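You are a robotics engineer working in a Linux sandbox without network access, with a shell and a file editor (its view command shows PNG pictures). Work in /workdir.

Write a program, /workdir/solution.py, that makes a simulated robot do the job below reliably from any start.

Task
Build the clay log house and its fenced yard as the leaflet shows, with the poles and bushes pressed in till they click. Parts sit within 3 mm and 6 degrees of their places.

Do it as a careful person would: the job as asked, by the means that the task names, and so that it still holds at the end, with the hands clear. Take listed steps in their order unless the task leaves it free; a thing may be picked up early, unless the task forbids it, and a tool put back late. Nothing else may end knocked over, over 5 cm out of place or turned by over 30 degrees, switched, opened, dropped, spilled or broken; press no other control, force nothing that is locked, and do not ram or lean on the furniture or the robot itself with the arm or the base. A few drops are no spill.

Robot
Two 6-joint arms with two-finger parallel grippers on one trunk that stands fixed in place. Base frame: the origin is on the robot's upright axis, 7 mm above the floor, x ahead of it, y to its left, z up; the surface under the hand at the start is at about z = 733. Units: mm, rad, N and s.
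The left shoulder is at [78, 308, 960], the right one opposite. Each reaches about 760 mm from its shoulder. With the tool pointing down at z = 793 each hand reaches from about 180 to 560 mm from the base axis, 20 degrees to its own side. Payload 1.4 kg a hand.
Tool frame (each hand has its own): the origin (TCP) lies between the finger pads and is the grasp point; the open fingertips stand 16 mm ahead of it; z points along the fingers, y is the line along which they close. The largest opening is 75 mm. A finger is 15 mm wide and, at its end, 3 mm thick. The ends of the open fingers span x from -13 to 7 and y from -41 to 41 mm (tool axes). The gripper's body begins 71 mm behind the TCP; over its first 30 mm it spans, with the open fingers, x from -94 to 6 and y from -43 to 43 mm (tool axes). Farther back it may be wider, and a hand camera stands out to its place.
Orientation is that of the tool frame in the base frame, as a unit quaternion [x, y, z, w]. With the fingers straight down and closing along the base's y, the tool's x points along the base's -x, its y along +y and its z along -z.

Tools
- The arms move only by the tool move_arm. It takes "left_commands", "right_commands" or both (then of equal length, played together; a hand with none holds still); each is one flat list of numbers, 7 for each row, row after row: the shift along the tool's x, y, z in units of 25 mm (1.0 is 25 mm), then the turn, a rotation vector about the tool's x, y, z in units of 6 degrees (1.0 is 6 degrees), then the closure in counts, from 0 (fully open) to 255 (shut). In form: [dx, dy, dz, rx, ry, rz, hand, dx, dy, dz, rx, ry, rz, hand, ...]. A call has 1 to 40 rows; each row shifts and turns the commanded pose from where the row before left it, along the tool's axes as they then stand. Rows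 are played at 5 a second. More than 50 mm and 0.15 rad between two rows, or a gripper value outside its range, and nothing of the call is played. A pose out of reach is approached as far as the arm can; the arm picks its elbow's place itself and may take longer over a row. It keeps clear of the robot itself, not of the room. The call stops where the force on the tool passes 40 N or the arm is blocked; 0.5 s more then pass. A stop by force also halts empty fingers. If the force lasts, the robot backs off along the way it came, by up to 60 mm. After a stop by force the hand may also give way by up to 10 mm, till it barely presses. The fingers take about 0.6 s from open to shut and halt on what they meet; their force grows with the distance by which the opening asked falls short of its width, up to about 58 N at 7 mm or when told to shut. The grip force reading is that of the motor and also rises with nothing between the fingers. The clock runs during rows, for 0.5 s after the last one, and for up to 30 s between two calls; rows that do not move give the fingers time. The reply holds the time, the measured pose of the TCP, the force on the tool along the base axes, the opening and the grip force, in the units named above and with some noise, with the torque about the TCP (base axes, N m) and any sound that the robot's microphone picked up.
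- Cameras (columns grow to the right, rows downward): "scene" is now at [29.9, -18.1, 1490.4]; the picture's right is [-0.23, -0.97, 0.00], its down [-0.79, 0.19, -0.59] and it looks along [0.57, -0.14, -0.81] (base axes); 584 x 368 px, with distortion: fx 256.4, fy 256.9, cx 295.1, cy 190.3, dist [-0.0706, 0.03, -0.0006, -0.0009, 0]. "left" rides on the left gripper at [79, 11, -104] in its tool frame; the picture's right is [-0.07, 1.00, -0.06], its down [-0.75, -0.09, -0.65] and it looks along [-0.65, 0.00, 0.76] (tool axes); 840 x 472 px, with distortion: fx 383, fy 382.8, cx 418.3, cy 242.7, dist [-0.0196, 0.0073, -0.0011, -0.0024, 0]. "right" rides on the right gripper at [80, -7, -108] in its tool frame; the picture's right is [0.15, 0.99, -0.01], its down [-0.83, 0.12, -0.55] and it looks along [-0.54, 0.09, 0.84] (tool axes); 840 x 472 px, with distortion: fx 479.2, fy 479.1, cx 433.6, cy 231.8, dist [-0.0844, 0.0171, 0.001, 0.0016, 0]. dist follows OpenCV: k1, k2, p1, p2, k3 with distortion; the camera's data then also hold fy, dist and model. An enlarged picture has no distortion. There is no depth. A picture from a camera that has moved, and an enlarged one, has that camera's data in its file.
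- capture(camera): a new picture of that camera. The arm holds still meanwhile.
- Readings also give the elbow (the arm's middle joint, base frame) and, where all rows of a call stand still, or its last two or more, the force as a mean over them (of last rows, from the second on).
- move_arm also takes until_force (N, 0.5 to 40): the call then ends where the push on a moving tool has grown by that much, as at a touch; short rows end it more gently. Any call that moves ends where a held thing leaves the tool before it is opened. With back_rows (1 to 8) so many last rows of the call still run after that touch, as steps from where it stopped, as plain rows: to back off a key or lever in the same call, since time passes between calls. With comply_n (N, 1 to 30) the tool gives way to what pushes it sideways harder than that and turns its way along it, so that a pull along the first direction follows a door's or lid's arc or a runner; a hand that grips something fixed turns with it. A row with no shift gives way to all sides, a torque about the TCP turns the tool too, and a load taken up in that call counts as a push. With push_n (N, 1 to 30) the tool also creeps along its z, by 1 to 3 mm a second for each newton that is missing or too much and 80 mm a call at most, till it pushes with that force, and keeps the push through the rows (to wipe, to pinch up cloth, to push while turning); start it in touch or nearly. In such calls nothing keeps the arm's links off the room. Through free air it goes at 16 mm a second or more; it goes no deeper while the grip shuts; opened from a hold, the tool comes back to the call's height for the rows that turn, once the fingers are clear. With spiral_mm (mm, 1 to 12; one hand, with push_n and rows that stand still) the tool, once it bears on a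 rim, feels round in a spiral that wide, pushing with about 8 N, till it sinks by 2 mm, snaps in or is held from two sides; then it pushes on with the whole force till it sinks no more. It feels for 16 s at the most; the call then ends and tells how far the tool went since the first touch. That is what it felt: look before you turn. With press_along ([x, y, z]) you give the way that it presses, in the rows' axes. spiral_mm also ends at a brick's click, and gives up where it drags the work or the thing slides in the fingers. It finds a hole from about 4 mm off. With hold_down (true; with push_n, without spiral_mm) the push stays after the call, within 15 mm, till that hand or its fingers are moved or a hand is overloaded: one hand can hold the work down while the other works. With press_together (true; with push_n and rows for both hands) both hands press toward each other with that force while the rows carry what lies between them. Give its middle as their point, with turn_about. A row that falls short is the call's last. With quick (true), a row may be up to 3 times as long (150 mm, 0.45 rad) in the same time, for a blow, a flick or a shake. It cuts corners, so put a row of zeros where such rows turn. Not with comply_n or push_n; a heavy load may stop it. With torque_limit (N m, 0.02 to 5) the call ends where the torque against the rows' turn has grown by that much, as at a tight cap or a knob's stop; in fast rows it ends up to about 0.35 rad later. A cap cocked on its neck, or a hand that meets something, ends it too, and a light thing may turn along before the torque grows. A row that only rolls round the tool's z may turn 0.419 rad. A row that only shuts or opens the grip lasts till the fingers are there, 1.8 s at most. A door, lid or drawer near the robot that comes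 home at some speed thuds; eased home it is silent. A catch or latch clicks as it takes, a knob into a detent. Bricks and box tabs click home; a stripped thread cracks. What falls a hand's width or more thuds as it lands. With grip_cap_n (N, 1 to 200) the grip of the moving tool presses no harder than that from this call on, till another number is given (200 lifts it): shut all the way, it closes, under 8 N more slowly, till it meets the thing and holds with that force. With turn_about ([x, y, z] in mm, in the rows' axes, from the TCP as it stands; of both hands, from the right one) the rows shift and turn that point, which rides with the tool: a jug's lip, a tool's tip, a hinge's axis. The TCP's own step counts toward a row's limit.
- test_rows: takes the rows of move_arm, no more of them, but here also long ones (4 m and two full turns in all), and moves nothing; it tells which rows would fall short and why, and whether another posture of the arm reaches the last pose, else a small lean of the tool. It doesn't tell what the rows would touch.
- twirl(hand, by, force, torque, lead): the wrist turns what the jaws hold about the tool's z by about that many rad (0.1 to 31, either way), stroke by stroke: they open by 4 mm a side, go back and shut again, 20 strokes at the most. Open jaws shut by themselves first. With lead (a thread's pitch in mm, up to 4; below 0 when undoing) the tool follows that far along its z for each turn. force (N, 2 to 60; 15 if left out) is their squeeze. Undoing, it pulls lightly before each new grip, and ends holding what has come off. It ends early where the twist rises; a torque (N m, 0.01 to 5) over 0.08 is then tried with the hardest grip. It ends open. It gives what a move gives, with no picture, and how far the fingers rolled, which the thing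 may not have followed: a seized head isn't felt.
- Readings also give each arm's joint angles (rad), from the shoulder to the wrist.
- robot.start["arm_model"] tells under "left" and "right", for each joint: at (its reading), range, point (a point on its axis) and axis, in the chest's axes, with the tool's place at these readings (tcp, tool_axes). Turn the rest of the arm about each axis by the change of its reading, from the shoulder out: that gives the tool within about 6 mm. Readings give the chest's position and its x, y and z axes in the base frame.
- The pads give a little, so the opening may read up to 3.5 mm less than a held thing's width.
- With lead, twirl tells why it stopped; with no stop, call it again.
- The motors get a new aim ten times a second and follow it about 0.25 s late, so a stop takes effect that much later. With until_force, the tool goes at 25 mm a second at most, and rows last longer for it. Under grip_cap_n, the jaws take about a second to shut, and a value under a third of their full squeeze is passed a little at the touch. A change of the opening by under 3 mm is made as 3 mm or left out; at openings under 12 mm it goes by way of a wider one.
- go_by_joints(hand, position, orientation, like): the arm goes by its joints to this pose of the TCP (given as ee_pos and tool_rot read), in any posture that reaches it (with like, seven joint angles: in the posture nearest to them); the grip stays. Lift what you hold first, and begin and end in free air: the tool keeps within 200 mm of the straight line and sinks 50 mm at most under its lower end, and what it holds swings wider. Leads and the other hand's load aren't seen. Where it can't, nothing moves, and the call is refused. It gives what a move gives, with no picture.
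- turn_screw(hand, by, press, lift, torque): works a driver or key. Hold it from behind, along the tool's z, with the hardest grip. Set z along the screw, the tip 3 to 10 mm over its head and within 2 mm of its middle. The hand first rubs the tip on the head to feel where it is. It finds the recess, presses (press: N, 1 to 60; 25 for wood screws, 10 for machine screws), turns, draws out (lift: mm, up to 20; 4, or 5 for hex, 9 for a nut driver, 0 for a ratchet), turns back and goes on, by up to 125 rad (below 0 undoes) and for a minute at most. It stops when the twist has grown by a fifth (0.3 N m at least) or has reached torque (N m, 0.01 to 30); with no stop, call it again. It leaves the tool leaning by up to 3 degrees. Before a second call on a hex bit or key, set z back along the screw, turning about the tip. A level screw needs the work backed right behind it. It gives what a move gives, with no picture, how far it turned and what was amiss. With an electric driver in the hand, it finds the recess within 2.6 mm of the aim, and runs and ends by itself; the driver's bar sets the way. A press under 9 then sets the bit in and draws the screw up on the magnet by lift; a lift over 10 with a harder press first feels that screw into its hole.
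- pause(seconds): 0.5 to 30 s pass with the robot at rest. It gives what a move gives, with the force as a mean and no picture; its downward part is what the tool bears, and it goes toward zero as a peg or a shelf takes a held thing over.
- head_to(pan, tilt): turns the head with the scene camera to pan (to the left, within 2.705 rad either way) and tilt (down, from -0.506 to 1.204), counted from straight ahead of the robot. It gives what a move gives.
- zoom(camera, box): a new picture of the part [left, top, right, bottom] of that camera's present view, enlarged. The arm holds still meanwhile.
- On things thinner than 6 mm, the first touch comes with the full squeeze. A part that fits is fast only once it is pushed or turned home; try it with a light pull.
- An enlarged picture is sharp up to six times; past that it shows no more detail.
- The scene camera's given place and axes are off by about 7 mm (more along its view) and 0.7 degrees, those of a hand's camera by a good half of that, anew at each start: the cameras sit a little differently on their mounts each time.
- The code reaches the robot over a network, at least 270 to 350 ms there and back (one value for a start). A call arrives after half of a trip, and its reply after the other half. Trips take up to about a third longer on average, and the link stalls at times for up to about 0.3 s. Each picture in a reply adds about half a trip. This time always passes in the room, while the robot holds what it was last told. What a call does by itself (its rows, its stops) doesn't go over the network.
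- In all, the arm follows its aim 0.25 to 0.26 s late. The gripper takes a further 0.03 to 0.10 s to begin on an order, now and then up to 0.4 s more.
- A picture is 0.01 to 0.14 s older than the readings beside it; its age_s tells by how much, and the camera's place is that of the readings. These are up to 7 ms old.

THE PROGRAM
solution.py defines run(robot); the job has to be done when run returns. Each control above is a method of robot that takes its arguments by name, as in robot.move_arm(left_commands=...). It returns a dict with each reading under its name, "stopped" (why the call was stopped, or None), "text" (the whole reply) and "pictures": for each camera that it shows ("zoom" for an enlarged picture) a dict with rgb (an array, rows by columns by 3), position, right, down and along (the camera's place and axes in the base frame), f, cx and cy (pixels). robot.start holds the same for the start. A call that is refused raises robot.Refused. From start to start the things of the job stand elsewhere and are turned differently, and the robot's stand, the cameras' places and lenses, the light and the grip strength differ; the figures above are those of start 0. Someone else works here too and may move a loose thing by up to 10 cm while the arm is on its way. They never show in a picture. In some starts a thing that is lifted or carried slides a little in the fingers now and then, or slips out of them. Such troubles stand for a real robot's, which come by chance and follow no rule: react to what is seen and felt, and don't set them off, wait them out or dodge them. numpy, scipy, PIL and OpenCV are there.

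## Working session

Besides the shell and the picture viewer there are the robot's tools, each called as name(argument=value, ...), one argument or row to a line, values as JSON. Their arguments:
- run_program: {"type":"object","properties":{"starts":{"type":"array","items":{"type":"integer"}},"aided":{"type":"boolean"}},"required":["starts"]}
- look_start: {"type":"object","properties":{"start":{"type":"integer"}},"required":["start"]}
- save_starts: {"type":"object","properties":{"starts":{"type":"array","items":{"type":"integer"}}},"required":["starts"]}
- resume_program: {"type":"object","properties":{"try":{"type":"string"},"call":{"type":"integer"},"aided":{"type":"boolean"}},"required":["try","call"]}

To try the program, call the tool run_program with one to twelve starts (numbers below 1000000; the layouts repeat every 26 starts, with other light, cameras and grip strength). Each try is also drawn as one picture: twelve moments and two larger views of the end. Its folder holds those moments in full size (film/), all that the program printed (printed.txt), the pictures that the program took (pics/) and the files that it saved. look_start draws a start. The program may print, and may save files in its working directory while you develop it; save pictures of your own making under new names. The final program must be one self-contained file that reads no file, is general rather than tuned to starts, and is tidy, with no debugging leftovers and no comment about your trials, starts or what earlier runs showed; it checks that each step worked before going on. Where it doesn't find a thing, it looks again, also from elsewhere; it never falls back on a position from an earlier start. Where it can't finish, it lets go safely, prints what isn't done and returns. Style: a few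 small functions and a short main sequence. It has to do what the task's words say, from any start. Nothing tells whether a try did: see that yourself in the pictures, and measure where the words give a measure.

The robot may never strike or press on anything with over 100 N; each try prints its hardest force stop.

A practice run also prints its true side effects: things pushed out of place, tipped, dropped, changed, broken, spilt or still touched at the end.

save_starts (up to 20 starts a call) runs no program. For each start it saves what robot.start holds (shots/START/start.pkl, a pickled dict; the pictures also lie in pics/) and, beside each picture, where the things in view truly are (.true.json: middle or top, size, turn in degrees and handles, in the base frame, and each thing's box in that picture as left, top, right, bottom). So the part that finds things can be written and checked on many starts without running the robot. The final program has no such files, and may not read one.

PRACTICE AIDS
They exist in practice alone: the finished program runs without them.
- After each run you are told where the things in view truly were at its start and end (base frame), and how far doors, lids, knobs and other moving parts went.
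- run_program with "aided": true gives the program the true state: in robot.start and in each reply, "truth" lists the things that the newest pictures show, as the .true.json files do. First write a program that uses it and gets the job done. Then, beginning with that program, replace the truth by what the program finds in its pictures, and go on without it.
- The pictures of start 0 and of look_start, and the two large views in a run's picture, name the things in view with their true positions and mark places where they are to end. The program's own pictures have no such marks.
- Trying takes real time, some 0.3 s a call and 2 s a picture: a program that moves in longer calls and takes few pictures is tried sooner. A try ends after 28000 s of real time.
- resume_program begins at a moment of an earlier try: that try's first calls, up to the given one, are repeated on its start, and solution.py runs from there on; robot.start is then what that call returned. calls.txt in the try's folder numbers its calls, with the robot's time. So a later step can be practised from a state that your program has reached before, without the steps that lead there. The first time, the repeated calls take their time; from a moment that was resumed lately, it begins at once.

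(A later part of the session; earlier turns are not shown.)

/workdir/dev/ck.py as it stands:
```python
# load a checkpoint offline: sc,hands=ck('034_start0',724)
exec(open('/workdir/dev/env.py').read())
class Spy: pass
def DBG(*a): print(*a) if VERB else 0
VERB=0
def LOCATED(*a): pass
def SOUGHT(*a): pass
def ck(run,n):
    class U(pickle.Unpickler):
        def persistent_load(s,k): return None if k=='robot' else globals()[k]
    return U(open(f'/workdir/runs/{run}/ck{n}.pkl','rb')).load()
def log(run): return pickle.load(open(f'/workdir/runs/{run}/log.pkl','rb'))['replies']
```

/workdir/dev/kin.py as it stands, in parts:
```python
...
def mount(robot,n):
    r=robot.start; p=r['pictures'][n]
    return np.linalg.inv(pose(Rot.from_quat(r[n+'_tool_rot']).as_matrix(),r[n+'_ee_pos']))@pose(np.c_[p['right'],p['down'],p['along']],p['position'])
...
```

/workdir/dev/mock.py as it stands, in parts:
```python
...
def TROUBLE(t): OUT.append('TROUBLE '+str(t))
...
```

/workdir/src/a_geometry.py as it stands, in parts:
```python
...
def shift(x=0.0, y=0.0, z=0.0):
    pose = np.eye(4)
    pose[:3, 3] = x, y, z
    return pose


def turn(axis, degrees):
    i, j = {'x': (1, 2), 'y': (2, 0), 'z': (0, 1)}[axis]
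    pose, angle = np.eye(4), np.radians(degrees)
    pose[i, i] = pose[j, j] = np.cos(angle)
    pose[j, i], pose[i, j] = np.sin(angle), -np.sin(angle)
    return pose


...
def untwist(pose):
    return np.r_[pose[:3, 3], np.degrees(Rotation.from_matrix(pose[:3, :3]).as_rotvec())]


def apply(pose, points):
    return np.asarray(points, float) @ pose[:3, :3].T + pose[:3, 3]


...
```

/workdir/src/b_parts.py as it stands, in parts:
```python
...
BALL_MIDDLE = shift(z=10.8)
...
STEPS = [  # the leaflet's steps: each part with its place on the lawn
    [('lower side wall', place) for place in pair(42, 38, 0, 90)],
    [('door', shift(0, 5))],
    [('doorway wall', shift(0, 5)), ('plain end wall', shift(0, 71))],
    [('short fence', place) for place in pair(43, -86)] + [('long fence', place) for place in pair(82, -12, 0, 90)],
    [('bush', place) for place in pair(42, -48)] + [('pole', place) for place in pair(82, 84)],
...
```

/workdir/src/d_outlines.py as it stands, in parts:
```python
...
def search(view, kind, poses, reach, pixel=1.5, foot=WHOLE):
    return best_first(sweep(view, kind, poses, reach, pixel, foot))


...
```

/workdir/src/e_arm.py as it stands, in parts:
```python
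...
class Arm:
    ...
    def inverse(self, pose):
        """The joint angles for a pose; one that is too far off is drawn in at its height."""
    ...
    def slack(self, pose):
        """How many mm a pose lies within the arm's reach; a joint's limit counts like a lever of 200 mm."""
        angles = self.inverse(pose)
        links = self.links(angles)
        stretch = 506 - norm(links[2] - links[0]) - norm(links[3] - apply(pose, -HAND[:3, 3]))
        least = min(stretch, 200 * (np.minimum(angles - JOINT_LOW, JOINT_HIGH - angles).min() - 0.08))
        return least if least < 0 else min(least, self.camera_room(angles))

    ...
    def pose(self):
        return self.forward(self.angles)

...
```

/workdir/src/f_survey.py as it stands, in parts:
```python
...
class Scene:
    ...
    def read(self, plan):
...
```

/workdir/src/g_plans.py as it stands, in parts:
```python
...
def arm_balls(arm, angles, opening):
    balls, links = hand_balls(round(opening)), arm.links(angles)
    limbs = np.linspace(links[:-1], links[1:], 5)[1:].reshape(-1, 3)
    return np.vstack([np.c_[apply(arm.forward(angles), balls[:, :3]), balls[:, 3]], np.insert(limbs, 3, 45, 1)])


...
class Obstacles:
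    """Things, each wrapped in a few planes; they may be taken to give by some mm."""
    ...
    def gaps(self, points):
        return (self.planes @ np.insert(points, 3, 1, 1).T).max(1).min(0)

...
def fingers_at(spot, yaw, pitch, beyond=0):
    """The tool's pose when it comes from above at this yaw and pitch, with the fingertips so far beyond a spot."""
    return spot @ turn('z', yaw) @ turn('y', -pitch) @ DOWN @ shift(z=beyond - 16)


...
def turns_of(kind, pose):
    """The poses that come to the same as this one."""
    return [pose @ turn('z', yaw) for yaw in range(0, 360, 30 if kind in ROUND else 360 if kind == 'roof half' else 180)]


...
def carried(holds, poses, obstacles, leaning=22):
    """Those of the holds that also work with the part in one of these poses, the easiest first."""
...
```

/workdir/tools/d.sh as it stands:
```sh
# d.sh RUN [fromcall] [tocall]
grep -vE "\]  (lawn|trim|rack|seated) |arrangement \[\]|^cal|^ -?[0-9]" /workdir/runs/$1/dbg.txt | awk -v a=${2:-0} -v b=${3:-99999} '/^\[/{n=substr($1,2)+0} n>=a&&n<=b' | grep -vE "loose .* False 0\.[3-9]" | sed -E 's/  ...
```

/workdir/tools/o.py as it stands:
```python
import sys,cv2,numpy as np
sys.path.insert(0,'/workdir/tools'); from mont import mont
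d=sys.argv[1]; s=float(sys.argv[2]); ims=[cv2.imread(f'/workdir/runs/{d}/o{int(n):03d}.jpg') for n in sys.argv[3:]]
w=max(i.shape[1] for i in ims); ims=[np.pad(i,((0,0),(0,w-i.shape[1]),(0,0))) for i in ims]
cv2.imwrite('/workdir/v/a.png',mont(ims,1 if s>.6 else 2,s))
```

View /workdir/v/a.png

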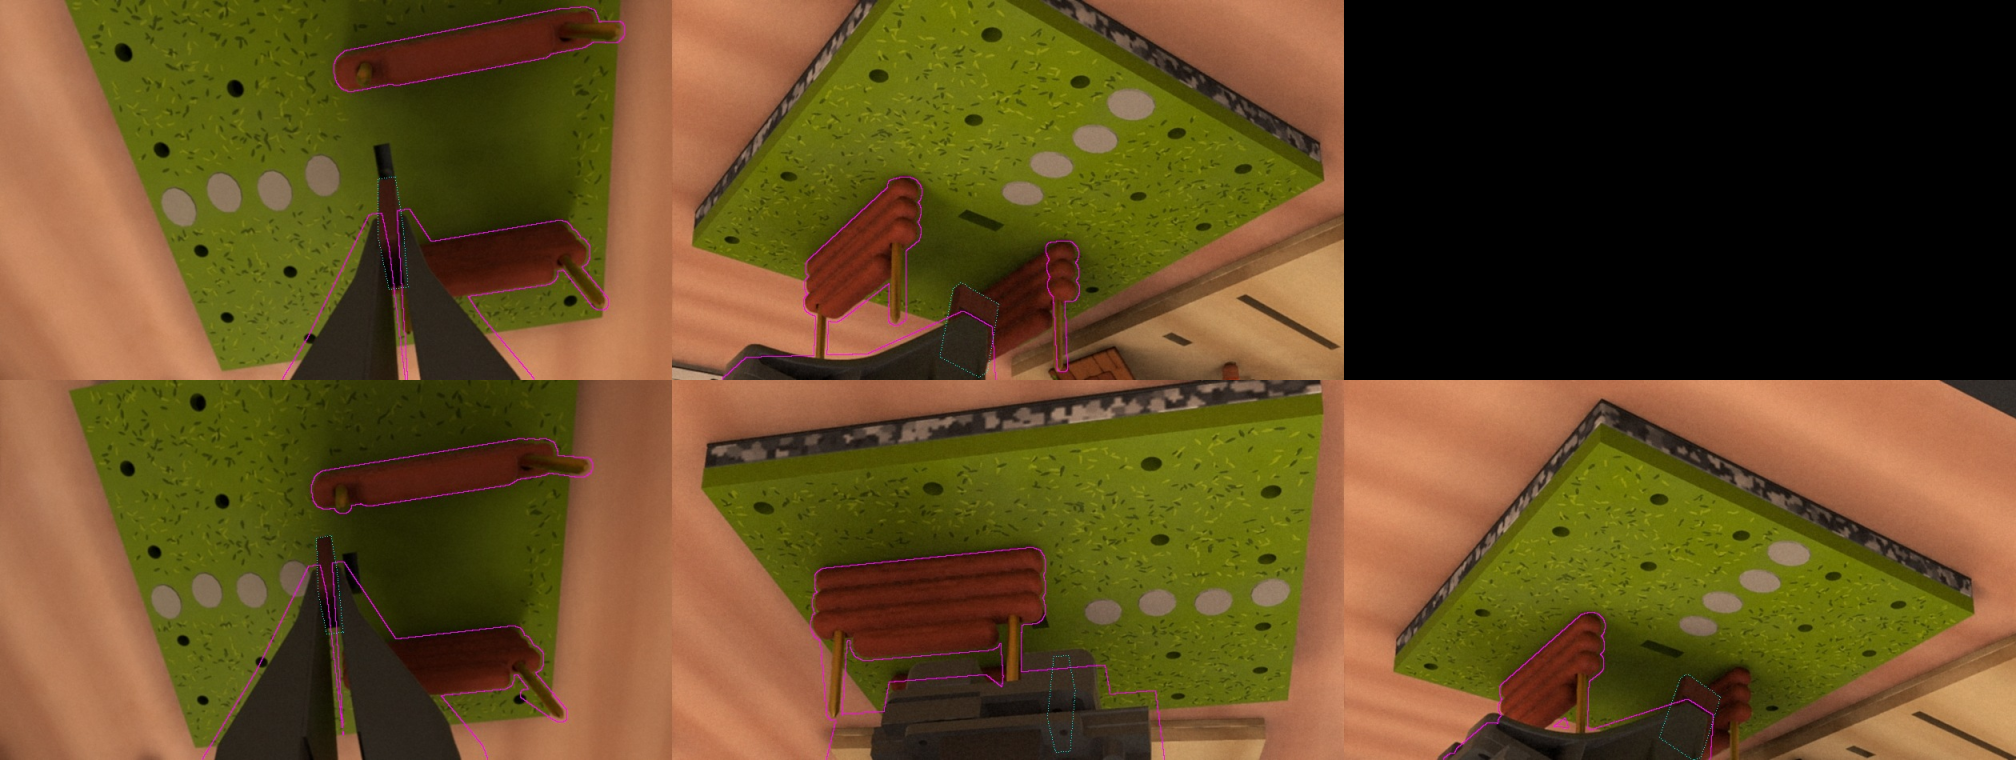

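```bash
cd /workdir && cat > dev/t52.py <<'E'
exec(open('/workdir/dev/ck.py').read())
import re
for d in sorted(glob.glob('runs/03[3-8]*')):
    txt=open(d+'/dbg.txt').read(); m=re.search(r'===== door\n(.*?)===== doorway',txt,re.S)
    if not m or not txt.startswith('cal'): continue
    R=log(d[5:]); who=re.findall(r'fetched door (\w+)',m[1])[-1]; o=[]
    for n,w in re.findall(r'\[(\d+) \d+s\]  (landed|pushed)',m[1]):
        M=Rotation.from_quat(R[int(n)-1][2][who+'_tool_rot']).as_matrix(); o.append(f'{w[0]}{np.degrees(np.arcsin(-M[2,0])):.0f}')
    print(d,who,*o)
sil=np.array([(7,0,16),(-6,0,16),(-50,0,-32),(-94,0,-60),(-94,0,-110),(7,0,-110)],float)
def gap(tool):
    P=apply(tool,sil)[:,::2].astype(np.float32)
    return [min(-cv2.pointPolygonTest(P,(s*x,z),True) for x,z in ((40,59),(36.5,33))) for s in (-1,1)]
tip=shift(10,0,-8); goal=shift(z=6)@tip@shift(x=-1.5)@turn('y',14)@inv(tip)
for h in (9,13):
  for yaw in (0,180):
    print(h,yaw,'  '.join(f'{p}:{min(gap(g)):.0f}/{min(gap(goal@g)):.0f}' for p in (0,5,10,15,20,25,30,35,40) for g in [fingers_at(turn('z',yaw)@shift(0,0,h+p/12),0,p)]))
E
python3 dev/t52.py
```

```text
runs/033_start2 right l26 p11
runs/033_start3 left l33 p33 l26 p11
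runs/033_start5 right l14 l14 p0
runs/034_start0 left l23 p9
runs/035_start10 left l-3 p11
runs/035_start11 right l-7 p7
runs/035_start6 right l23 p9
runs/035_start7 right l-7 p7
runs/035_start8 right l24 p9
runs/035_start9 right l-3 p11
runs/037_start12 right l26 p11
runs/037_start14 left l-15 p-0
runs/037_start15 right l-9 p5 p5 p5 l-10 p5 p6 p6 l-10 p5
runs/037_start16 left l-6 p9
runs/037_start36 left l25 p11
runs/037_start37 right l-3 p11
runs/038_start18 right l-13 p1
runs/038_start19 right l7 p21
runs/038_start26 left l-6 p9 p9 p9 l-6 p9
runs/038_start29 right l26 p12
runs/038_start30 left l7 p21 p21 p21 l7 p21 p21 p21
9 0 0:-9/-19  5:-3/-14  10:3/-9  15:9/-4  20:14/1  25:9/6  30:4/11  35:-1/15  40:-6/15
9 180 0:-9/13  5:-3/14  10:3/10  15:9/5  20:14/1  25:9/-4  30:4/-8  35:-1/-13  40:-6/-17
13 0 0:-6/-16  5:-0/-12  10:5/-7  15:10/-2  20:15/3  25:11/7  30:6/11  35:1/16  40:-4/18
13 180 0:-6/16  5:-0/15  10:5/11  15:10/6  20:15/2  25:11/-2  30:6/-6  35:1/-10  40:-4/-15
```

```bash
cd /workdir && W=150 bash tools/d.sh 038_start18 | awk '/===== bush/{p=1} /===== pole/{p=0} p' | awk 'NR<=34 || /TROUBLE|=====|fetched|gripped|snap/ || (NR>150)' | head -90
```

```text
[428] ===== bush
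[435] located #32 bush 0.6 [-2.9 0.1 -5.6 11.4 0.2 0 ] 0.37 0.40 
[442] gripped [-1.9 -0.3 -0.1 0.1 0.4 -0.1] 22.3
[443] fetched bush right 6.54
[447] located #33 bush 0.6 [1 0.3 -0.7 -0.1 0.4 -0 ] 0.36 
[452] landed [0.7 -0.4 -7.1 -0.4 -0.2 -0.3] [-0.5, -0.4, 2.4]
[453] pushed 10 [-1.4 1.1 -1.5 0 0.4 0.5] [-3.8, -2.2, 9.0] []
[454] pushed 18 [-1.8 1.1 -2.4 0.1 0.7 0.1] [1.1, 1.5, 13.4] []
[455] pushed 26 [-3.7 4.7 -5.2 0.5 1 0.4] [-0.3, 2.2, 21.6] []
[456] pushed 32 [-4.8 7.1 -7.8 0.8 1.8 0.4] [-1.6, 2.2, 26.7] []
[457] pushed 37 [-5.7 8.4 -10.2 1 1.9 0.5] [-1.7, 3.9, 29.7] []
[460] landed [0 -0.2 -7.1 -0.3 -0.2 0.4] [-0.9, -0.3, 2.0]
[461] pushed 10 [-0.3 1.4 -1.3 -0.2 0.4 0.4] [1.4, 1.2, 7.1] []
[462] pushed 18 [-1.9 2 -2.9 0 0.4 0.4] [-1.7, 0.9, 15.4] []
[463] pushed 26 [-2.9 4.1 -4.2 0.4 0.8 0.4] [-1.2, 0.9, 21.9] []
[464] pushed 32 [-4.5 6.7 -6.8 0.8 1.4 0.5] [-1.0, 1.4, 27.8] []
[465] pushed 37 [-5.4 8.7 -10.3 1.2 1.8 0.6] [-1.1, 3.0, 30.3] []
[467] located #34 bush 0.6 [-0 0.2 0.2 2.2 -0.2 -0 ] 0.37 
[470] landed [0.2 0.4 -2.9 -0.2 -0.3 -0.2] [-1.1, -1.6, 6.4]
[471] probed [-0.7 1.1 3.5 -0.2 -0 -0 ] [-1.3, -1.2, 9.9]
[474] landed [-0 -0.8 -8 -0.2 -0.5 -0.2] [-0.1, 0.1, 2.3]
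[475] pushed 10 [-0.9 1.3 -2.8 -0.1 0.3 0.1] [-2.7, -1.2, 8.0] []
[476] pushed 18 [-2.9 2.2 -3.7 0.2 0.7 -0.1] [-1.6, 0.7, 12.2] []
[477] pushed 26 [-3.3 3.4 -5.2 0.4 1 0.3] [-2.2, 1.4, 20.3] []
[478] pushed 32 [-4.8 6.2 -7.3 0.6 1.5 0.4] [0.6, 1.9, 26.8] []
[479] pushed 37 [-6.3 8.7 -11.7 1.1 2 0.5] [0.0, 2.4, 27.8] []
[481] located #35 bush 0.6 [-0.2 0.1 0.7 0.6 0 0 ] 0.38 
[484] landed [0.5 1.3 -2.4 -0.3 -0.4 0.2] [-1.2, -1.5, 5.8]
[485] probed [0.1 2.2 4 -0.3 -0.2 0.1] [0.0, -1.5, 11.2]
[488] landed [-0.6 -1 -7.9 -0.5 -0.3 -0 ] [-1.1, -1.4, 1.9]
[489] pushed 10 [-0.8 1.1 -2.3 -0.2 0.5 0.2] [-0.2, 0.4, 7.2] []
[490] pushed 18 [-2.5 2 -3.7 0.1 0.7 0.1] [-0.3, 1.8, 13.8] []
[491] pushed 26 [-4.4 5.1 -5.7 0.7 1.2 0.3] [-2.1, 1.2, 21.1] []
[492] pushed 32 [-5 7.1 -7.6 1 1.4 0.3] [0.3, 2.5, 27.6] []
[561] TROUBLE Trouble('the bush does not go in') insert < _dropping < place_part | 
[578] fetched bush right 5.13
[677] pushed 10 [-0.2 1.2 -2.3 0 0.3 0.1] [1.8, 2.2, 6.4] []
[678] pushed 18 [-1.1 3.3 -3.7 0.5 0.5 0.2] [0.5, 1.9, 15.5] []
[679] pushed 26 [-2.9 7.1 -6 1.1 0.9 0.4] [2.3, 2.1, 20.8] []
[680] pushed 32 [-4.1 9.5 -10 1.6 1.2 0.6] [-2.0, 2.5, 24.7] []
[681] pushed 37 [-4.6 10.7 -11.4 1.9 1.4 0.6] [-1.2, 3.8, 27.5] []
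[683] located #47 bush 0.6 [-0.2 -0.1 1.1 0 -0.1 -0 ] 0.37 
[686] landed [-0.1 -0.3 -3.6 -0.3 -0.3 -0.1] [-0.3, -0.8, 3.4]
[687] probed [-0.2 0.3 -2.3 -0.3 0.1 -0.1] [-0.2, 0.2, 5.5]
[688] pushed 10 [-0.6 0.8 -2.5 -0.2 0.2 0 ] [-1.0, 1.4, 5.1] []
[689] pushed 18 [-1.9 2.9 -4 0.2 0.6 0.2] [-1.5, -0.4, 14.2] []
[690] pushed 26 [-3.7 6.2 -6.2 0.9 0.8 0.3] [0.1, 2.5, 19.7] []
[691] pushed 32 [-4.2 8 -8.7 1.2 1 0.5] [0.2, 3.6, 23.1] []
[692] pushed 37 [-4.8 10 -11.6 1.5 1.6 0.6] [-0.2, 3.2, 29.5] []
[695] landed [-0.1 -1.2 -6 -0.4 -0.4 -0 ] [-0.4, 0.5, 1.6]
[696] pushed 10 [-0.7 0.9 -2.7 -0.1 0.2 0.2] [-0.4, 1.2, 7.0] []
[697] pushed 18 [-2.2 2.9 -3.9 0.4 0.5 0 ] [-2.4, 1.2, 12.6] []
[698] pushed 26 [-3.6 6.3 -6.1 0.9 0.9 0.4] [-0.5, 1.9, 19.6] []
[699] pushed 32 [-4.6 7.9 -8.9 1.2 1.2 0.4] [-0.1, 2.7, 24.4] []
[700] pushed 37 [-4.7 10.2 -11.7 1.5 1.6 0.4] [0.5, 1.7, 30.1] []
[702] located #48 bush 0.6 [0.3 -0.3 0.9 0.2 -0.2 0 ] 0.36 
[703] TROUBLE Trouble('the bush does not go in') insert < _dropping < place_part | 
ckpt 703
[727] surveyed; missing [] wall [586 -2.7]
[731] located #49 bush 0.6 [-0.4 7.3 0.3 40.7 -13.4 -0 ] 0.35 0.42 
[737] gripped [-1.2 0.4 0.3 0.1 0.2 0 ] 20.9
[738] fetched bush left 5.08
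[742] located #50 bush 0.6 [2.2 -0.3 -0.3 0.5 0.7 -0 ] 0.34 
[747] landed [1.2 0.2 -6.8 0.1 -0.3 -0.4] [0.2, -0.2, 0.9]
[748] pushed 10 [-0.6 -0.9 -1.6 0.1 0.4 -0.2] [1.6, -1.6, 7.2] []
[749] pushed 18 [-3.2 -2 -3.6 -0.4 1 0 ] [0.6, -2.3, 14.9] []
[750] pushed 26 [-5.7 -4.3 -6.9 -0.4 1.4 -0 ] [1.5, -3.1, 19.7] ['heard: snap']
ckpt 754
[754] ===== bush
[761] located #51 bush 0.6 [2.5 -7.1 -2.3 -34.1 -9.8 -0 ] 0.41 0.38 
[767] gripped [-1.5 0.2 -0.3 0.1 0.5 0 ] 21.6
[768] fetched bush right 3.45
[779] located #52 bush 0.6 [-7.2 -7 -5.7 54.2 -28.1 0 ] 0.34 0.29 
[785] gripped [-2.5 -1.3 -1.7 -0 0.4 0 ] 22.0
[786] fetched bush right 3.34
[801] located #53 bush 0.6 [1.5 -1.5 0.9 1.7 -0 0 ] 0.47 0.47 
[806] gripped [0.6 -0 -0.1 -0.1 -0 0 ] 21.2
[807] fetched bush right 3.48
[811] located #54 bush 0.6 [1.6 0.8 -1.2 -0.1 0.4 -0 ] 0.35 
[816] landed [-0.3 0.5 -7.3 -0.2 0.4 0.1] [0.5, 0.8, 4.3]
[817] pushed 10 [-0.3 2.5 -1.4 0.5 0.4 0.2] [-3.4, -2.1, 9.2] []
[818] pushed 18 [-0.8 1.3 -3 0.2 0.4 0.1] [0.6, 0.2, 15.3] ['heard: snap']
ckpt 822
```

```bash
cd /workdir && python3 tools/o.py 038_start18 0.7 32 33 48 50; cat > dev/t53.py <<'E'
exec(open('/workdir/dev/ck.py').read())
sc,hands=ck('038_start18',561)
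L,R=hands; H=R
kind,place=list(chain(*STEPS))[len(sc.built)]
seats=turns_of(kind,sc.lawn.pose@place)
h=carried([H.hold],seats,Obstacles(sc.things))[0]; seat=h.pose
print('grip',untwist(H.grip.pose),np.degrees(np.arcsin(-(seat@H.grip.pose)[2,:2])),'slid',untwist(H.load.pose@H.grip.pose),h.cost,'seat',untwist(inv(sc.lawn.pose)@seat),'ball in tool',(H.load.pose@BALL_MIDDLE)[:3,3])
tool=seat@inv(H.load.pose); a=H.inverse(tool); print('pitch',np.degrees(np.arcsin(-tool[2,:2])),'slack',H.slack(tool),a)
for o in (22,38):
  for t in sc.things:
    b=arm_balls(H,a,o); g=Obstacles([t]).gaps(b[:,:3])-b[:,3]
    if g.min()<20: print('  ',o,t.kind,round(g.min(),1),apply(inv(tool),b[g.argmin(),:3]),b[g.argmin(),3])
import re
for d in sorted(glob.glob('runs/03[3-8]*')):
    txt=open(d+'/dbg.txt').read()
    if not txt.startswith('cal'): continue
    R=log(d[5:])
    for m in re.finditer(r'fetched bush (\w+)[^\n]*\n((?:(?!fetched|=====).)*?)(snap|TROUBLE)',txt,re.S):
        ps=re.findall(r'\[(\d+) \d+s\]  pushed (\d+) \[(.*?)\] \[(.*?)\]',m[2]); ls=re.findall(r'located #(\d+)',m[2])
        if not ps: continue
        V,t=pickle.load(open(f'{d}/o{int(ls[-1]):03d}.pkl','rb')); _,hs=ck(d[5:],64); H=[h for h in hs if h.name==m[1]][0]
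        load=H.mount@inv(V[0]['pose'])@t['pose']; g=inv(load)
        tips=apply(g,[(x,y,16) for x in (-6,7) for y in (-14,-11,11,14)])[:,2].min()
        print(d,m[1],m[3],'n',len(ps),'force',ps[-1][1],ps[-1][3],'pitch/lean',np.degrees(np.arcsin(-g[2,:2])).round(),'ball',(load@BALL_MIDDLE)[:3,3].round(1),f'lowest tip {tips:.1f}')
E
python3 dev/t53.py
```

```text
grip [ -6.01  -1.02  20.55  16.45 147.9   11.73] [ 29.35 -11.6 ] slid [-2.91 -0.62 -0.41 -2.55  1.55  1.83] 5.134844052878942 seat [-42. -48.   0.   0.   0. 180.] ball in tool [-2.61 -0.11 11.07]
pitch [31.23 -8.48] slack 163.37388834409302 [ 0.72  0.58  1.93  0.31  1.09 -0.68]
   22 table 18.2 [  5.28 -12.72  14.5 ] 1.7171052631578938
   22 lawn 0.2 [  5.28 -12.72  14.5 ] 1.7171052631578938
   22 dowel 12.4 [-38.16 -20.32 -38.  ] 9.31578947368421
   22 lower side wall 17.4 [-18.61 -16.41 -11.  ] 5.407894736842105
   22 doorway wall 18.2 [-10.27 -18.87 -28.  ] 7.868421052631579
   22 short fence 10.2 [  0.43  17.57 -19.  ] 6.565789473684211
   22 long fence 10.7 [  85.    0. -115.] 30.0
   38 table 17.1 [  5.28 -20.72  14.5 ] 1.7171052631578938
   38 lawn -0.9 [  5.28 -20.72  14.5 ] 1.7171052631578938
   38 dowel 5.0 [-38.16 -28.32 -38.  ] 9.31578947368421
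   38 lower side wall 10.5 [-18.61 -24.41 -11.  ] 5.407894736842105
   38 door 16.1 [ -0.87 -26.87 -28.  ] 7.868421052631579
   38 doorway wall 11.2 [-10.27 -26.87 -28.  ] 7.868421052631579
   38 short fence 4.1 [  1.59  24.41 -11.  ] 5.407894736842105
   38 long fence 10.7 [  85.    0. -115.] 30.0Traceback (most recent call last):
  File "/workdir/dev/t53.py", line 21, in <module>
    V,t=pickle.load(open(f'{d}/o{int(ls[-1]):03d}.pkl','rb')); _,hs=ck(d[5:],64); H=[h for h in hs if h.name==m[1]][0]
                                                                    ~~^^^^^^^^^^
  File "<string>", line 11, in ck
FileNotFoundError: [Errno 2] No such file or directory: '/workdir/runs/033_start2/ck64.pkl'
```

View /workdir/v/a.png

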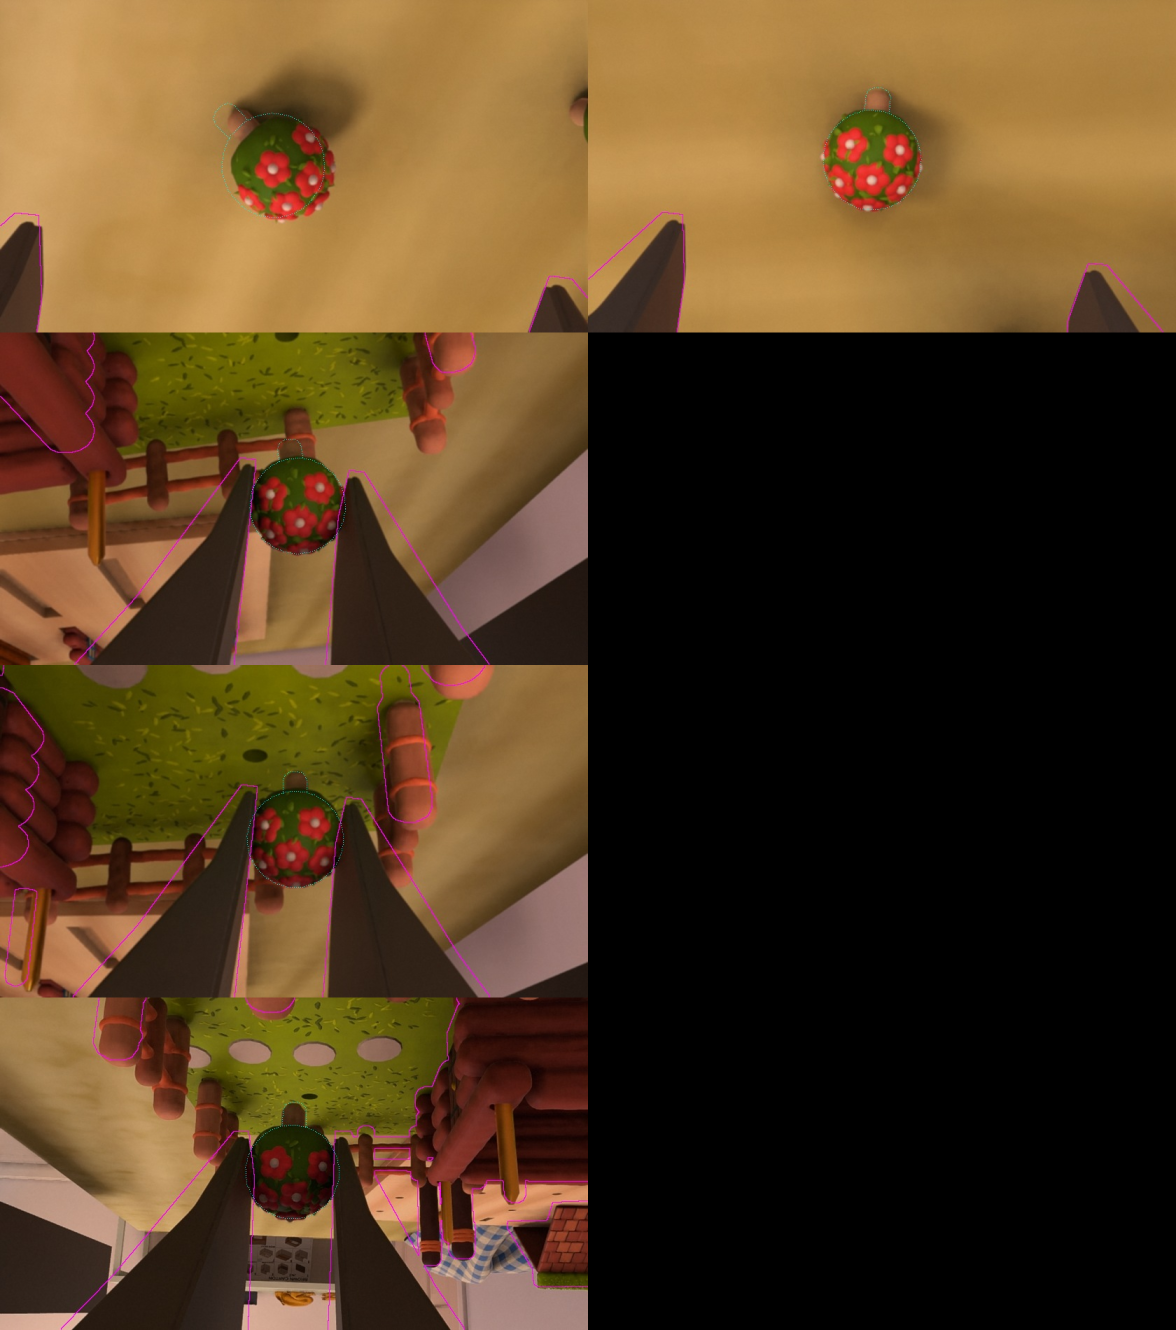

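```bash
cd /workdir && sed -i "s/_,hs=ck(d\[5:\],64)/_,hs=ck(d[5:],min(int(f.split('ck')[-1][:-4]) for f in glob.glob(d+'\/ck*.pkl')))/" dev/t53.py && python3 dev/t53.py | grep ^runs; W=150 bash tools/d.sh 038_start26 | awk '/===== bush/{p=1} /===== pole/{p=0} p'; grep -n "def ball_lying" -A6 src/*.py
```

```text
runs/033_start2 right snap n 3 force 26 2.5, 1.4, 23.2 pitch/lean [-13.  -1.] ball [-1.1  0.1 12.5] lowest tip 6.1
runs/033_start2 right snap n 3 force 26 2.9, 1.1, 21.8 pitch/lean [20. -0.] ball [ 0.6  0.1 10.4] lowest tip 3.3
runs/033_start3 right snap n 3 force 26 -0.2, -0.1, 20.0 pitch/lean [20.  0.] ball [ 0.1  0.4 12.7] lowest tip 5.2
runs/033_start3 right snap n 3 force 26 -0.5, -0.4, 20.9 pitch/lean [20. -0.] ball [-0.2  0.2 10.7] lowest tip 3.3
runs/033_start5 right TROUBLE n 3 force 26 0.1, -0.9, 24.6 pitch/lean [35. -2.] ball [-3.8  0.3 16. ] lowest tip 4.0
runs/034_start0 right TROUBLE n 1 force 10 1.6, 2.3, 8.1 pitch/lean [20.  1.] ball [-0.2  0.3 13.4] lowest tip 5.5
runs/034_start0 right TROUBLE n 1 force 10 0.8, 1.5, 9.0 pitch/lean [20.  2.] ball [-0.4  0.4 13.6] lowest tip 5.6
runs/034_start0 right TROUBLE n 1 force 10 -0.7, -0.3, 8.6 pitch/lean [20.  2.] ball [-0.4  0.4 13.5] lowest tip 5.5
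runs/035_start11 right snap n 2 force 18 1.4, 2.5, 14.4 pitch/lean [19. -5.] ball [ 0.3  0.2 13.1] lowest tip 4.6
runs/035_start11 left snap n 3 force 26 0.1, -3.6, 22.0 pitch/lean [23. -1.] ball [-0.9 -0.5 11.9] lowest tip 3.6
runs/035_start6 right snap n 3 force 26 0.8, 2.8, 19.8 pitch/lean [43.  1.] ball [ 1.   1.3 12.4] lowest tip 3.9
runs/035_start6 right snap n 3 force 26 -3.8, -0.9, 24.2 pitch/lean [23. -0.] ball [-1.8  0.4 10.9] lowest tip 2.7
runs/035_start7 right snap n 2 force 18 -1.7, -2.5, 14.3 pitch/lean [20. -1.] ball [ 0.3 -0.  11.3] lowest tip 3.9
runs/035_start7 right snap n 3 force 26 0.7, 1.7, 20.5 pitch/lean [22.  1.] ball [-2.8  0.6 12.5] lowest tip 3.6
runs/035_start8 right snap n 3 force 26 0.8, 1.7, 24.0 pitch/lean [30. -0.] ball [-1.2  0.1 12.6] lowest tip 3.6
runs/035_start8 right snap n 2 force 18 -2.1, -0.5, 14.0 pitch/lean [-6. -3.] ball [-3.7 -0.  14.9] lowest tip 8.7
runs/035_start9 right snap n 2 force 18 0.1, 1.0, 14.2 pitch/lean [-5. -3.] ball [ 0.9  0.  11.3] lowest tip 4.8
runs/037_start12 right snap n 2 force 18 1.6, 1.1, 17.5 pitch/lean [20.  7.] ball [ 1.   0.1 12. ] lowest tip 3.4
runs/037_start12 right snap n 3 force 26 1.3, 2.2, 22.3 pitch/lean [21. -1.] ball [-0.3  0.  11.6] lowest tip 3.8
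runs/037_start14 right snap n 2 force 18 0.2, 2.3, 17.2 pitch/lean [21.  1.] ball [-2.9  0.3 14. ] lowest tip 5.0
runs/037_start14 right snap n 9 force 32 -0.3, 3.7, 22.9 pitch/lean [42. -1.] ball [-3.3 -0.1 11.5] lowest tip 0.3
runs/037_start15 right snap n 1 force 10 3.0, 1.3, 4.8 pitch/lean [20. -3.] ball [ 0.6  0.1 10.2] lowest tip 2.5
runs/037_start15 right snap n 3 force 26 -0.9, -0.1, 24.5 pitch/lean [20. -2.] ball [-0.2  0.1 12.1] lowest tip 4.0
runs/037_start16 right snap n 4 force 32 -1.0, 2.2, 25.2 pitch/lean [29. -2.] ball [ 0.2  0.5 11.2] lowest tip 2.9
runs/037_start16 right snap n 4 force 32 -4.5, -1.4, 25.8 pitch/lean [ 21. -12.] ball [ 3.3  0.6 10.2] lowest tip 1.1
runs/037_start36 right snap n 3 force 26 -2.3, -0.5, 23.8 pitch/lean [31. -9.] ball [ 0.7  0.1 12.7] lowest tip 2.6
runs/037_start36 right snap n 2 force 18 0.5, -0.5, 18.1 pitch/lean [20.  0.] ball [ 0.4  0.2 11.1] lowest tip 4.0
runs/037_start37 left snap n 2 force 18 -2.0, 1.1, 17.0 pitch/lean [21. -1.] ball [-2.8 -0.4 11.7] lowest tip 3.2
runs/037_start37 right snap n 2 force 18 0.1, 0.0, 14.3 pitch/lean [19. -6.] ball [ 1.1 -0.  12.8] lowest tip 4.3
runs/038_start18 right TROUBLE n 50 force 37 -1.1, 4.5, 30.7 pitch/lean [31. -8.] ball [-2.6 -0.1 11.1] lowest tip -0.4
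runs/038_start18 right TROUBLE n 60 force 37 0.5, 1.7, 30.1 pitch/lean [30. -4.] ball [-3.3 -0.1 11.3] lowest tip 0.5
runs/038_start18 left snap n 3 force 26 1.5, -3.1, 19.7 pitch/lean [41.  1.] ball [-2.9 -0.1 13.4] lowest tip 2.1
runs/038_start18 right snap n 2 force 18 0.6, 0.2, 15.3 pitch/lean [22. -0.] ball [-0.9  0.4 12.9] lowest tip 5.0
runs/038_start19 right snap n 3 force 26 -2.2, -1.2, 24.3 pitch/lean [17.  0.] ball [-3.5  0.5 12.9] lowest tip 4.7
runs/038_start19 right snap n 3 force 26 4.0, 1.9, 17.8 pitch/lean [41.  0.] ball [-2.1  0.8 11.5] lowest tip 1.4
runs/038_start26 right snap n 2 force 18 0.5, 0.2, 15.6 pitch/lean [29.  3.] ball [-2.1  0.3 12.1] lowest tip 2.3
runs/038_start26 right snap n 19 force 32 -1.8, 0.2, 28.0 pitch/lean [18. -7.] ball [-0.7 -0.1  9.3] lowest tip 0.5
runs/038_start29 right snap n 3 force 26 -2.5, 0.1, 21.2 pitch/lean [23. -2.] ball [ 2.2 -0.  13.5] lowest tip 6.2
runs/038_start29 right snap n 3 force 26 -2.1, 2.0, 20.9 pitch/lean [22. -2.] ball [-0.4 -0.1 12.8] lowest tip 4.6
runs/038_start30 right snap n 2 force 18 -1.0, -0.2, 15.4 pitch/lean [23.  3.] ball [-0.9  0.3 13.5] lowest tip 4.9
runs/038_start30 right snap n 25 force 37 -1.6, -0.5, 32.8 pitch/lean [16. -8.] ball [-1.1 -0.   9.4] lowest tip 0.3
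[522] ===== bush
[531] located #38 bush 0.6 [-2.8 4.1 -4 20.2 -3.5 -0 ] 0.53 0.51 
[536] gripped [-1.5 -0.4 0.2 -0.1 0.3 0.1] 22.0
[537] fetched bush right 4.75
[541] located #39 bush 0.6 [1.3 0.6 0.3 2.7 -1.5 -0 ] 0.38 
[546] landed [2.9 -0.5 -1.6 -0.3 -0.3 -0.2] [-2.2, -3.3, 7.2]
[547] probed [1.5 0.1 4.5 -0.2 -0 -0.1] [-1.9, -0.9, 8.4]
[550] landed [1.2 1.6 -7.1 -0 -0.3 0.4] [-0.7, -1.2, 2.6]
[551] pushed 10 [-1.2 2.4 -1.6 0.1 0.2 0.3] [0.2, 1.1, 5.2] []
[552] pushed 18 [-3.7 3.7 -4.8 0.3 0.7 0.3] [0.5, 0.2, 15.6] ['heard: snap']
ckpt 556
[556] ===== bush
[563] located #40 bush 0.6 [10.7 -5.4 10.6 -30.2 -96 -0 ] 0.38 0.48 
[569] gripped [-0.7 0.4 -0.5 -0.1 -0.1 0 ] 22.3
[570] fetched bush right 7.95
[574] located #41 bush 0.6 [0.7 -0.9 2.2 0.6 -1.2 -0 ] 0.49 
[579] landed [-0.5 0 -6.9 0.1 0.3 -0 ] [-1.0, -2.2, 3.5]
[580] pushed 10 [-0.9 0.3 -0.8 -0 0.4 0.2] [-0.6, 1.4, 10.2] []
[581] pushed 18 [-1.2 1 -2.1 0.1 0.6 0.3] [-1.4, 0.0, 15.1] []
[582] pushed 26 [-2.2 3.2 -3.9 0.3 0.8 0.3] [0.2, 2.6, 23.2] []
[583] pushed 32 [-2.1 3.6 -5 0.4 0.8 0.5] [-3.0, 0.8, 27.5] []
[584] pushed 37 [-2.7 6 -8.6 1 1 0.4] [-1.4, 1.3, 29.7] []
[587] landed [0.4 -0.7 -3 -0.1 0.2 0.1] [-0.3, -1.9, 3.2]
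[588] probed [-0.7 0.5 -0.4 -0.1 0.6 0.2] [-0.3, 1.3, 6.0]
[589] pushed 10 [-1.3 0.6 -0.9 -0 0.6 0.1] [-0.4, 0.1, 7.5] []
[590] pushed 18 [-2 0.4 -1.9 0 0.7 0.2] [-2.6, 0.5, 15.2] []
[591] pushed 26 [-2.1 1.8 -3.1 0.2 0.7 0.3] [-0.6, 1.6, 21.7] []
[592] pushed 32 [-1.9 3.7 -4.8 0.5 0.8 0.4] [-2.0, 0.6, 27.6] []
[593] pushed 37 [-3.1 5.8 -8.8 1 1 0.3] [-1.6, 1.5, 29.6] []
[595] located #42 bush 0.6 [0.2 -0.2 0.5 2 -1.6 -0 ] 0.47 
[598] landed [1.1 -1 -7 -0.1 -0 0.3] [0.7, 0.4, 1.8]
[599] pushed 10 [-0 -0.6 -1.8 -0.1 0.3 0.3] [1.4, 1.9, 8.8] []
[600] pushed 18 [0.1 -0.1 -2.8 -0.2 0.2 0.3] [0.5, 2.1, 14.4] []
[601] pushed 26 [-0.3 2.3 -4.8 0.3 0.5 0.4] [-0.9, 2.2, 22.4] []
[602] pushed 32 [-0.6 3 -5.6 0.3 0.5 0.4] [-1.6, 0.9, 24.4] []
[603] pushed 37 [-1.3 4.6 -8.6 0.8 0.7 0.4] [-0.9, 1.5, 28.0] []
[606] landed [0.4 0 -2.3 -0.2 0 -0.1] [-1.6, -1.1, 5.3]
[607] probed [0.4 0.6 4.2 -0.1 0.2 -0 ] [-1.3, -2.3, 7.7]
[609] located #43 bush 0.6 [-0.2 0.1 1 1.4 0.2 -0 ] 0.47 
[612] landed [0.2 0.1 -8.1 -0.3 -0.1 -0 ] [-1.7, -1.0, 3.1]
[613] pushed 10 [-0.2 0.6 -1.8 0.1 0.3 0.1] [0.4, 0.4, 8.9] []
[614] pushed 18 [-0.6 1.4 -2.8 0.1 0.4 0.2] [-1.0, 0.4, 13.4] []
[615] pushed 26 [-1.2 2.8 -4.7 0.2 0.4 0.4] [-1.2, 0.6, 23.3] []
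[616] pushed 32 [-1.2 4.5 -6.1 0.4 0.6 0.4] [-1.8, 0.2, 28.0] ['heard: snap']
ckpt 620
src/b_parts.py:130:def ball_lying(tilt=51):
src/b_parts.py-131-    """The pose of a bush on the ground; at the least tilt its peg touches too."""
src/b_parts.py-132-    return shift(z=12) @ turn('y', tilt) @ inv(BALL_MIDDLE)
src/b_parts.py-133-
src/b_parts.py-134-
src/b_parts.py-135-def pieces_of(kind, pose):
src/b_parts.py-136-    return [apply(pose, piece) for pieces in SHAPES[kind].values() for piece in pieces]
```

```bash
cd /workdir && sed -n 123,130p src/b_parts.py; grep -n "def attitudes" -A12 src/b_parts.py; grep -h " trim " runs/03[5-8]*/dbg.txt | sed 's/.*\[//; s/\]//' | python3 -c "
import sys,numpy as np
a=np.array([l.split() for l in sys.stdin],float); print(np.percentile(abs(a),[50,95,100],axis=0))"; python3 - <<'E'
import re,glob,collections
import numpy as np
C=collections.defaultdict(list)
for f in sorted(glob.glob('/workdir/runs/03[78]*/dbg.txt')):
    for m in re.finditer(r'fetched ([a-z ]+) (left|right)[^\n]*\n((?:(?!fetched|=====).)*)',open(f).read(),re.S):
        n=m[3].count('landed')
        if n: C[m[1]].append(n)
        if n>3: print(f.split('/')[-2],m[1],n,re.search(r'\[(\d+)',m[3])[1])
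for k,v in C.items(): print(k,sorted(v))
E
```

```text
STANDING = {  # what stays up on a flat top, with the turns in which to look for it
    'roof half': range(0, 360, 8), **dict.fromkeys(WALLS, range(0, 180, 4)), 'beam': range(0, 180, 3), 'bush': [0]}
FALLEN = {  # the pitches and rolls in which a part comes to rest on a flat top
    **dict.fromkeys(KIT, ((0, 90),)), **dict.fromkeys(WALLS, ((0, 0), (0, 90))),
    'roof half': ((0, 0), (-90, 0), (90, 0), (0, -137), (0, 137)), 'pole': ((90, 0),), 'beam': ((0, 0),), 'bush': ((51, 0),)}


def ball_lying(tilt=51):
155:def attitudes(kind, tilts, step):
156-    """Poses of a part on the ground at these pitches and rolls, turned all round."""
157-    rests = [grounded(kind, turn('y', pitch) @ turn('x', roll)) for pitch, roll in tilts]
158-    return [turn('z', yaw) @ rest for rest in rests for yaw in range(0, 360, 45 if kind == 'bush' else step)]
159-
160-
161-class Thing:
162-    def __init__(self, kind, pose):
163-        self.kind, self.pose = kind, pose
164-
165-    @property
166-    def pieces(self):
167-        return pieces_of(self.kind, self.pose)
[[ 1.4   1.2   6.45  0.2   0.6   0.2 ]
 [ 2.8   2.6   9.5   0.9   0.9   0.5 ]
 [ 5.4   5.   14.9   1.4   1.    0.7 ]]
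037_start15 long fence 5 412
037_start15 beam 4 830
037_start16 bush 5 546
037_start36 pole 4 552
038_start17 door 14 250
038_start17 door 11 347
038_start17 door 14 424
038_start18 lower side wall 4 178
038_start18 bush 14 447
038_start18 bush 14 581
038_start18 window wall 4 938
038_start18 beam 4 1061
038_start19 short fence 8 363
038_start26 bush 5 574
038_start26 window wall 4 696
038_start29 lower side wall 4 251
038_start30 bush 6 557
lower side wall [1, 1, 1, 1, 1, 1, 1, 1, 1, 1, 1, 1, 1, 1, 1, 2, 2, 3, 3, 3, 3, 3, 4, 4]
door [1, 1, 1, 1, 1, 1, 1, 1, 2, 2, 3, 11, 14, 14]
doorway wall [1, 1, 1, 1, 1, 1, 1, 1, 1, 1, 1]
plain end wall [1, 1, 1, 1, 1, 2, 2, 3, 3, 3, 3]
short fence [1, 1, 1, 1, 1, 1, 1, 1, 1, 1, 1, 1, 1, 1, 1, 1, 1, 2, 2, 2, 2, 8]
long fence [1, 1, 1, 1, 1, 1, 1, 1, 1, 1, 1, 1, 1, 1, 1, 1, 2, 2, 2, 2, 3, 5]
bush [1, 1, 1, 1, 1, 1, 1, 1, 1, 1, 1, 1, 2, 2, 2, 2, 2, 3, 3, 5, 5, 6, 14, 14]
pole [1, 1, 1, 1, 1, 1, 1, 1, 2, 2, 2, 2, 2, 2, 2, 2, 3, 3, 3, 3, 3, 4]
window wall [1, 1, 1, 1, 1, 1, 1, 1, 1, 1, 1, 1, 1, 1, 1, 1, 1, 2, 2, 3, 4, 4]
gable [1, 1, 1, 1, 1, 1, 1, 1, 1, 1, 1, 1, 1, 1, 1, 2, 2, 2, 2, 3, 3, 3]
beam [1, 1, 1, 1, 2, 2, 2, 3, 4, 4]
roof half [1, 1, 1, 1, 1, 1, 1, 1, 1, 1, 1, 1, 1, 1, 1, 1, 1, 1, 1, 2]
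```

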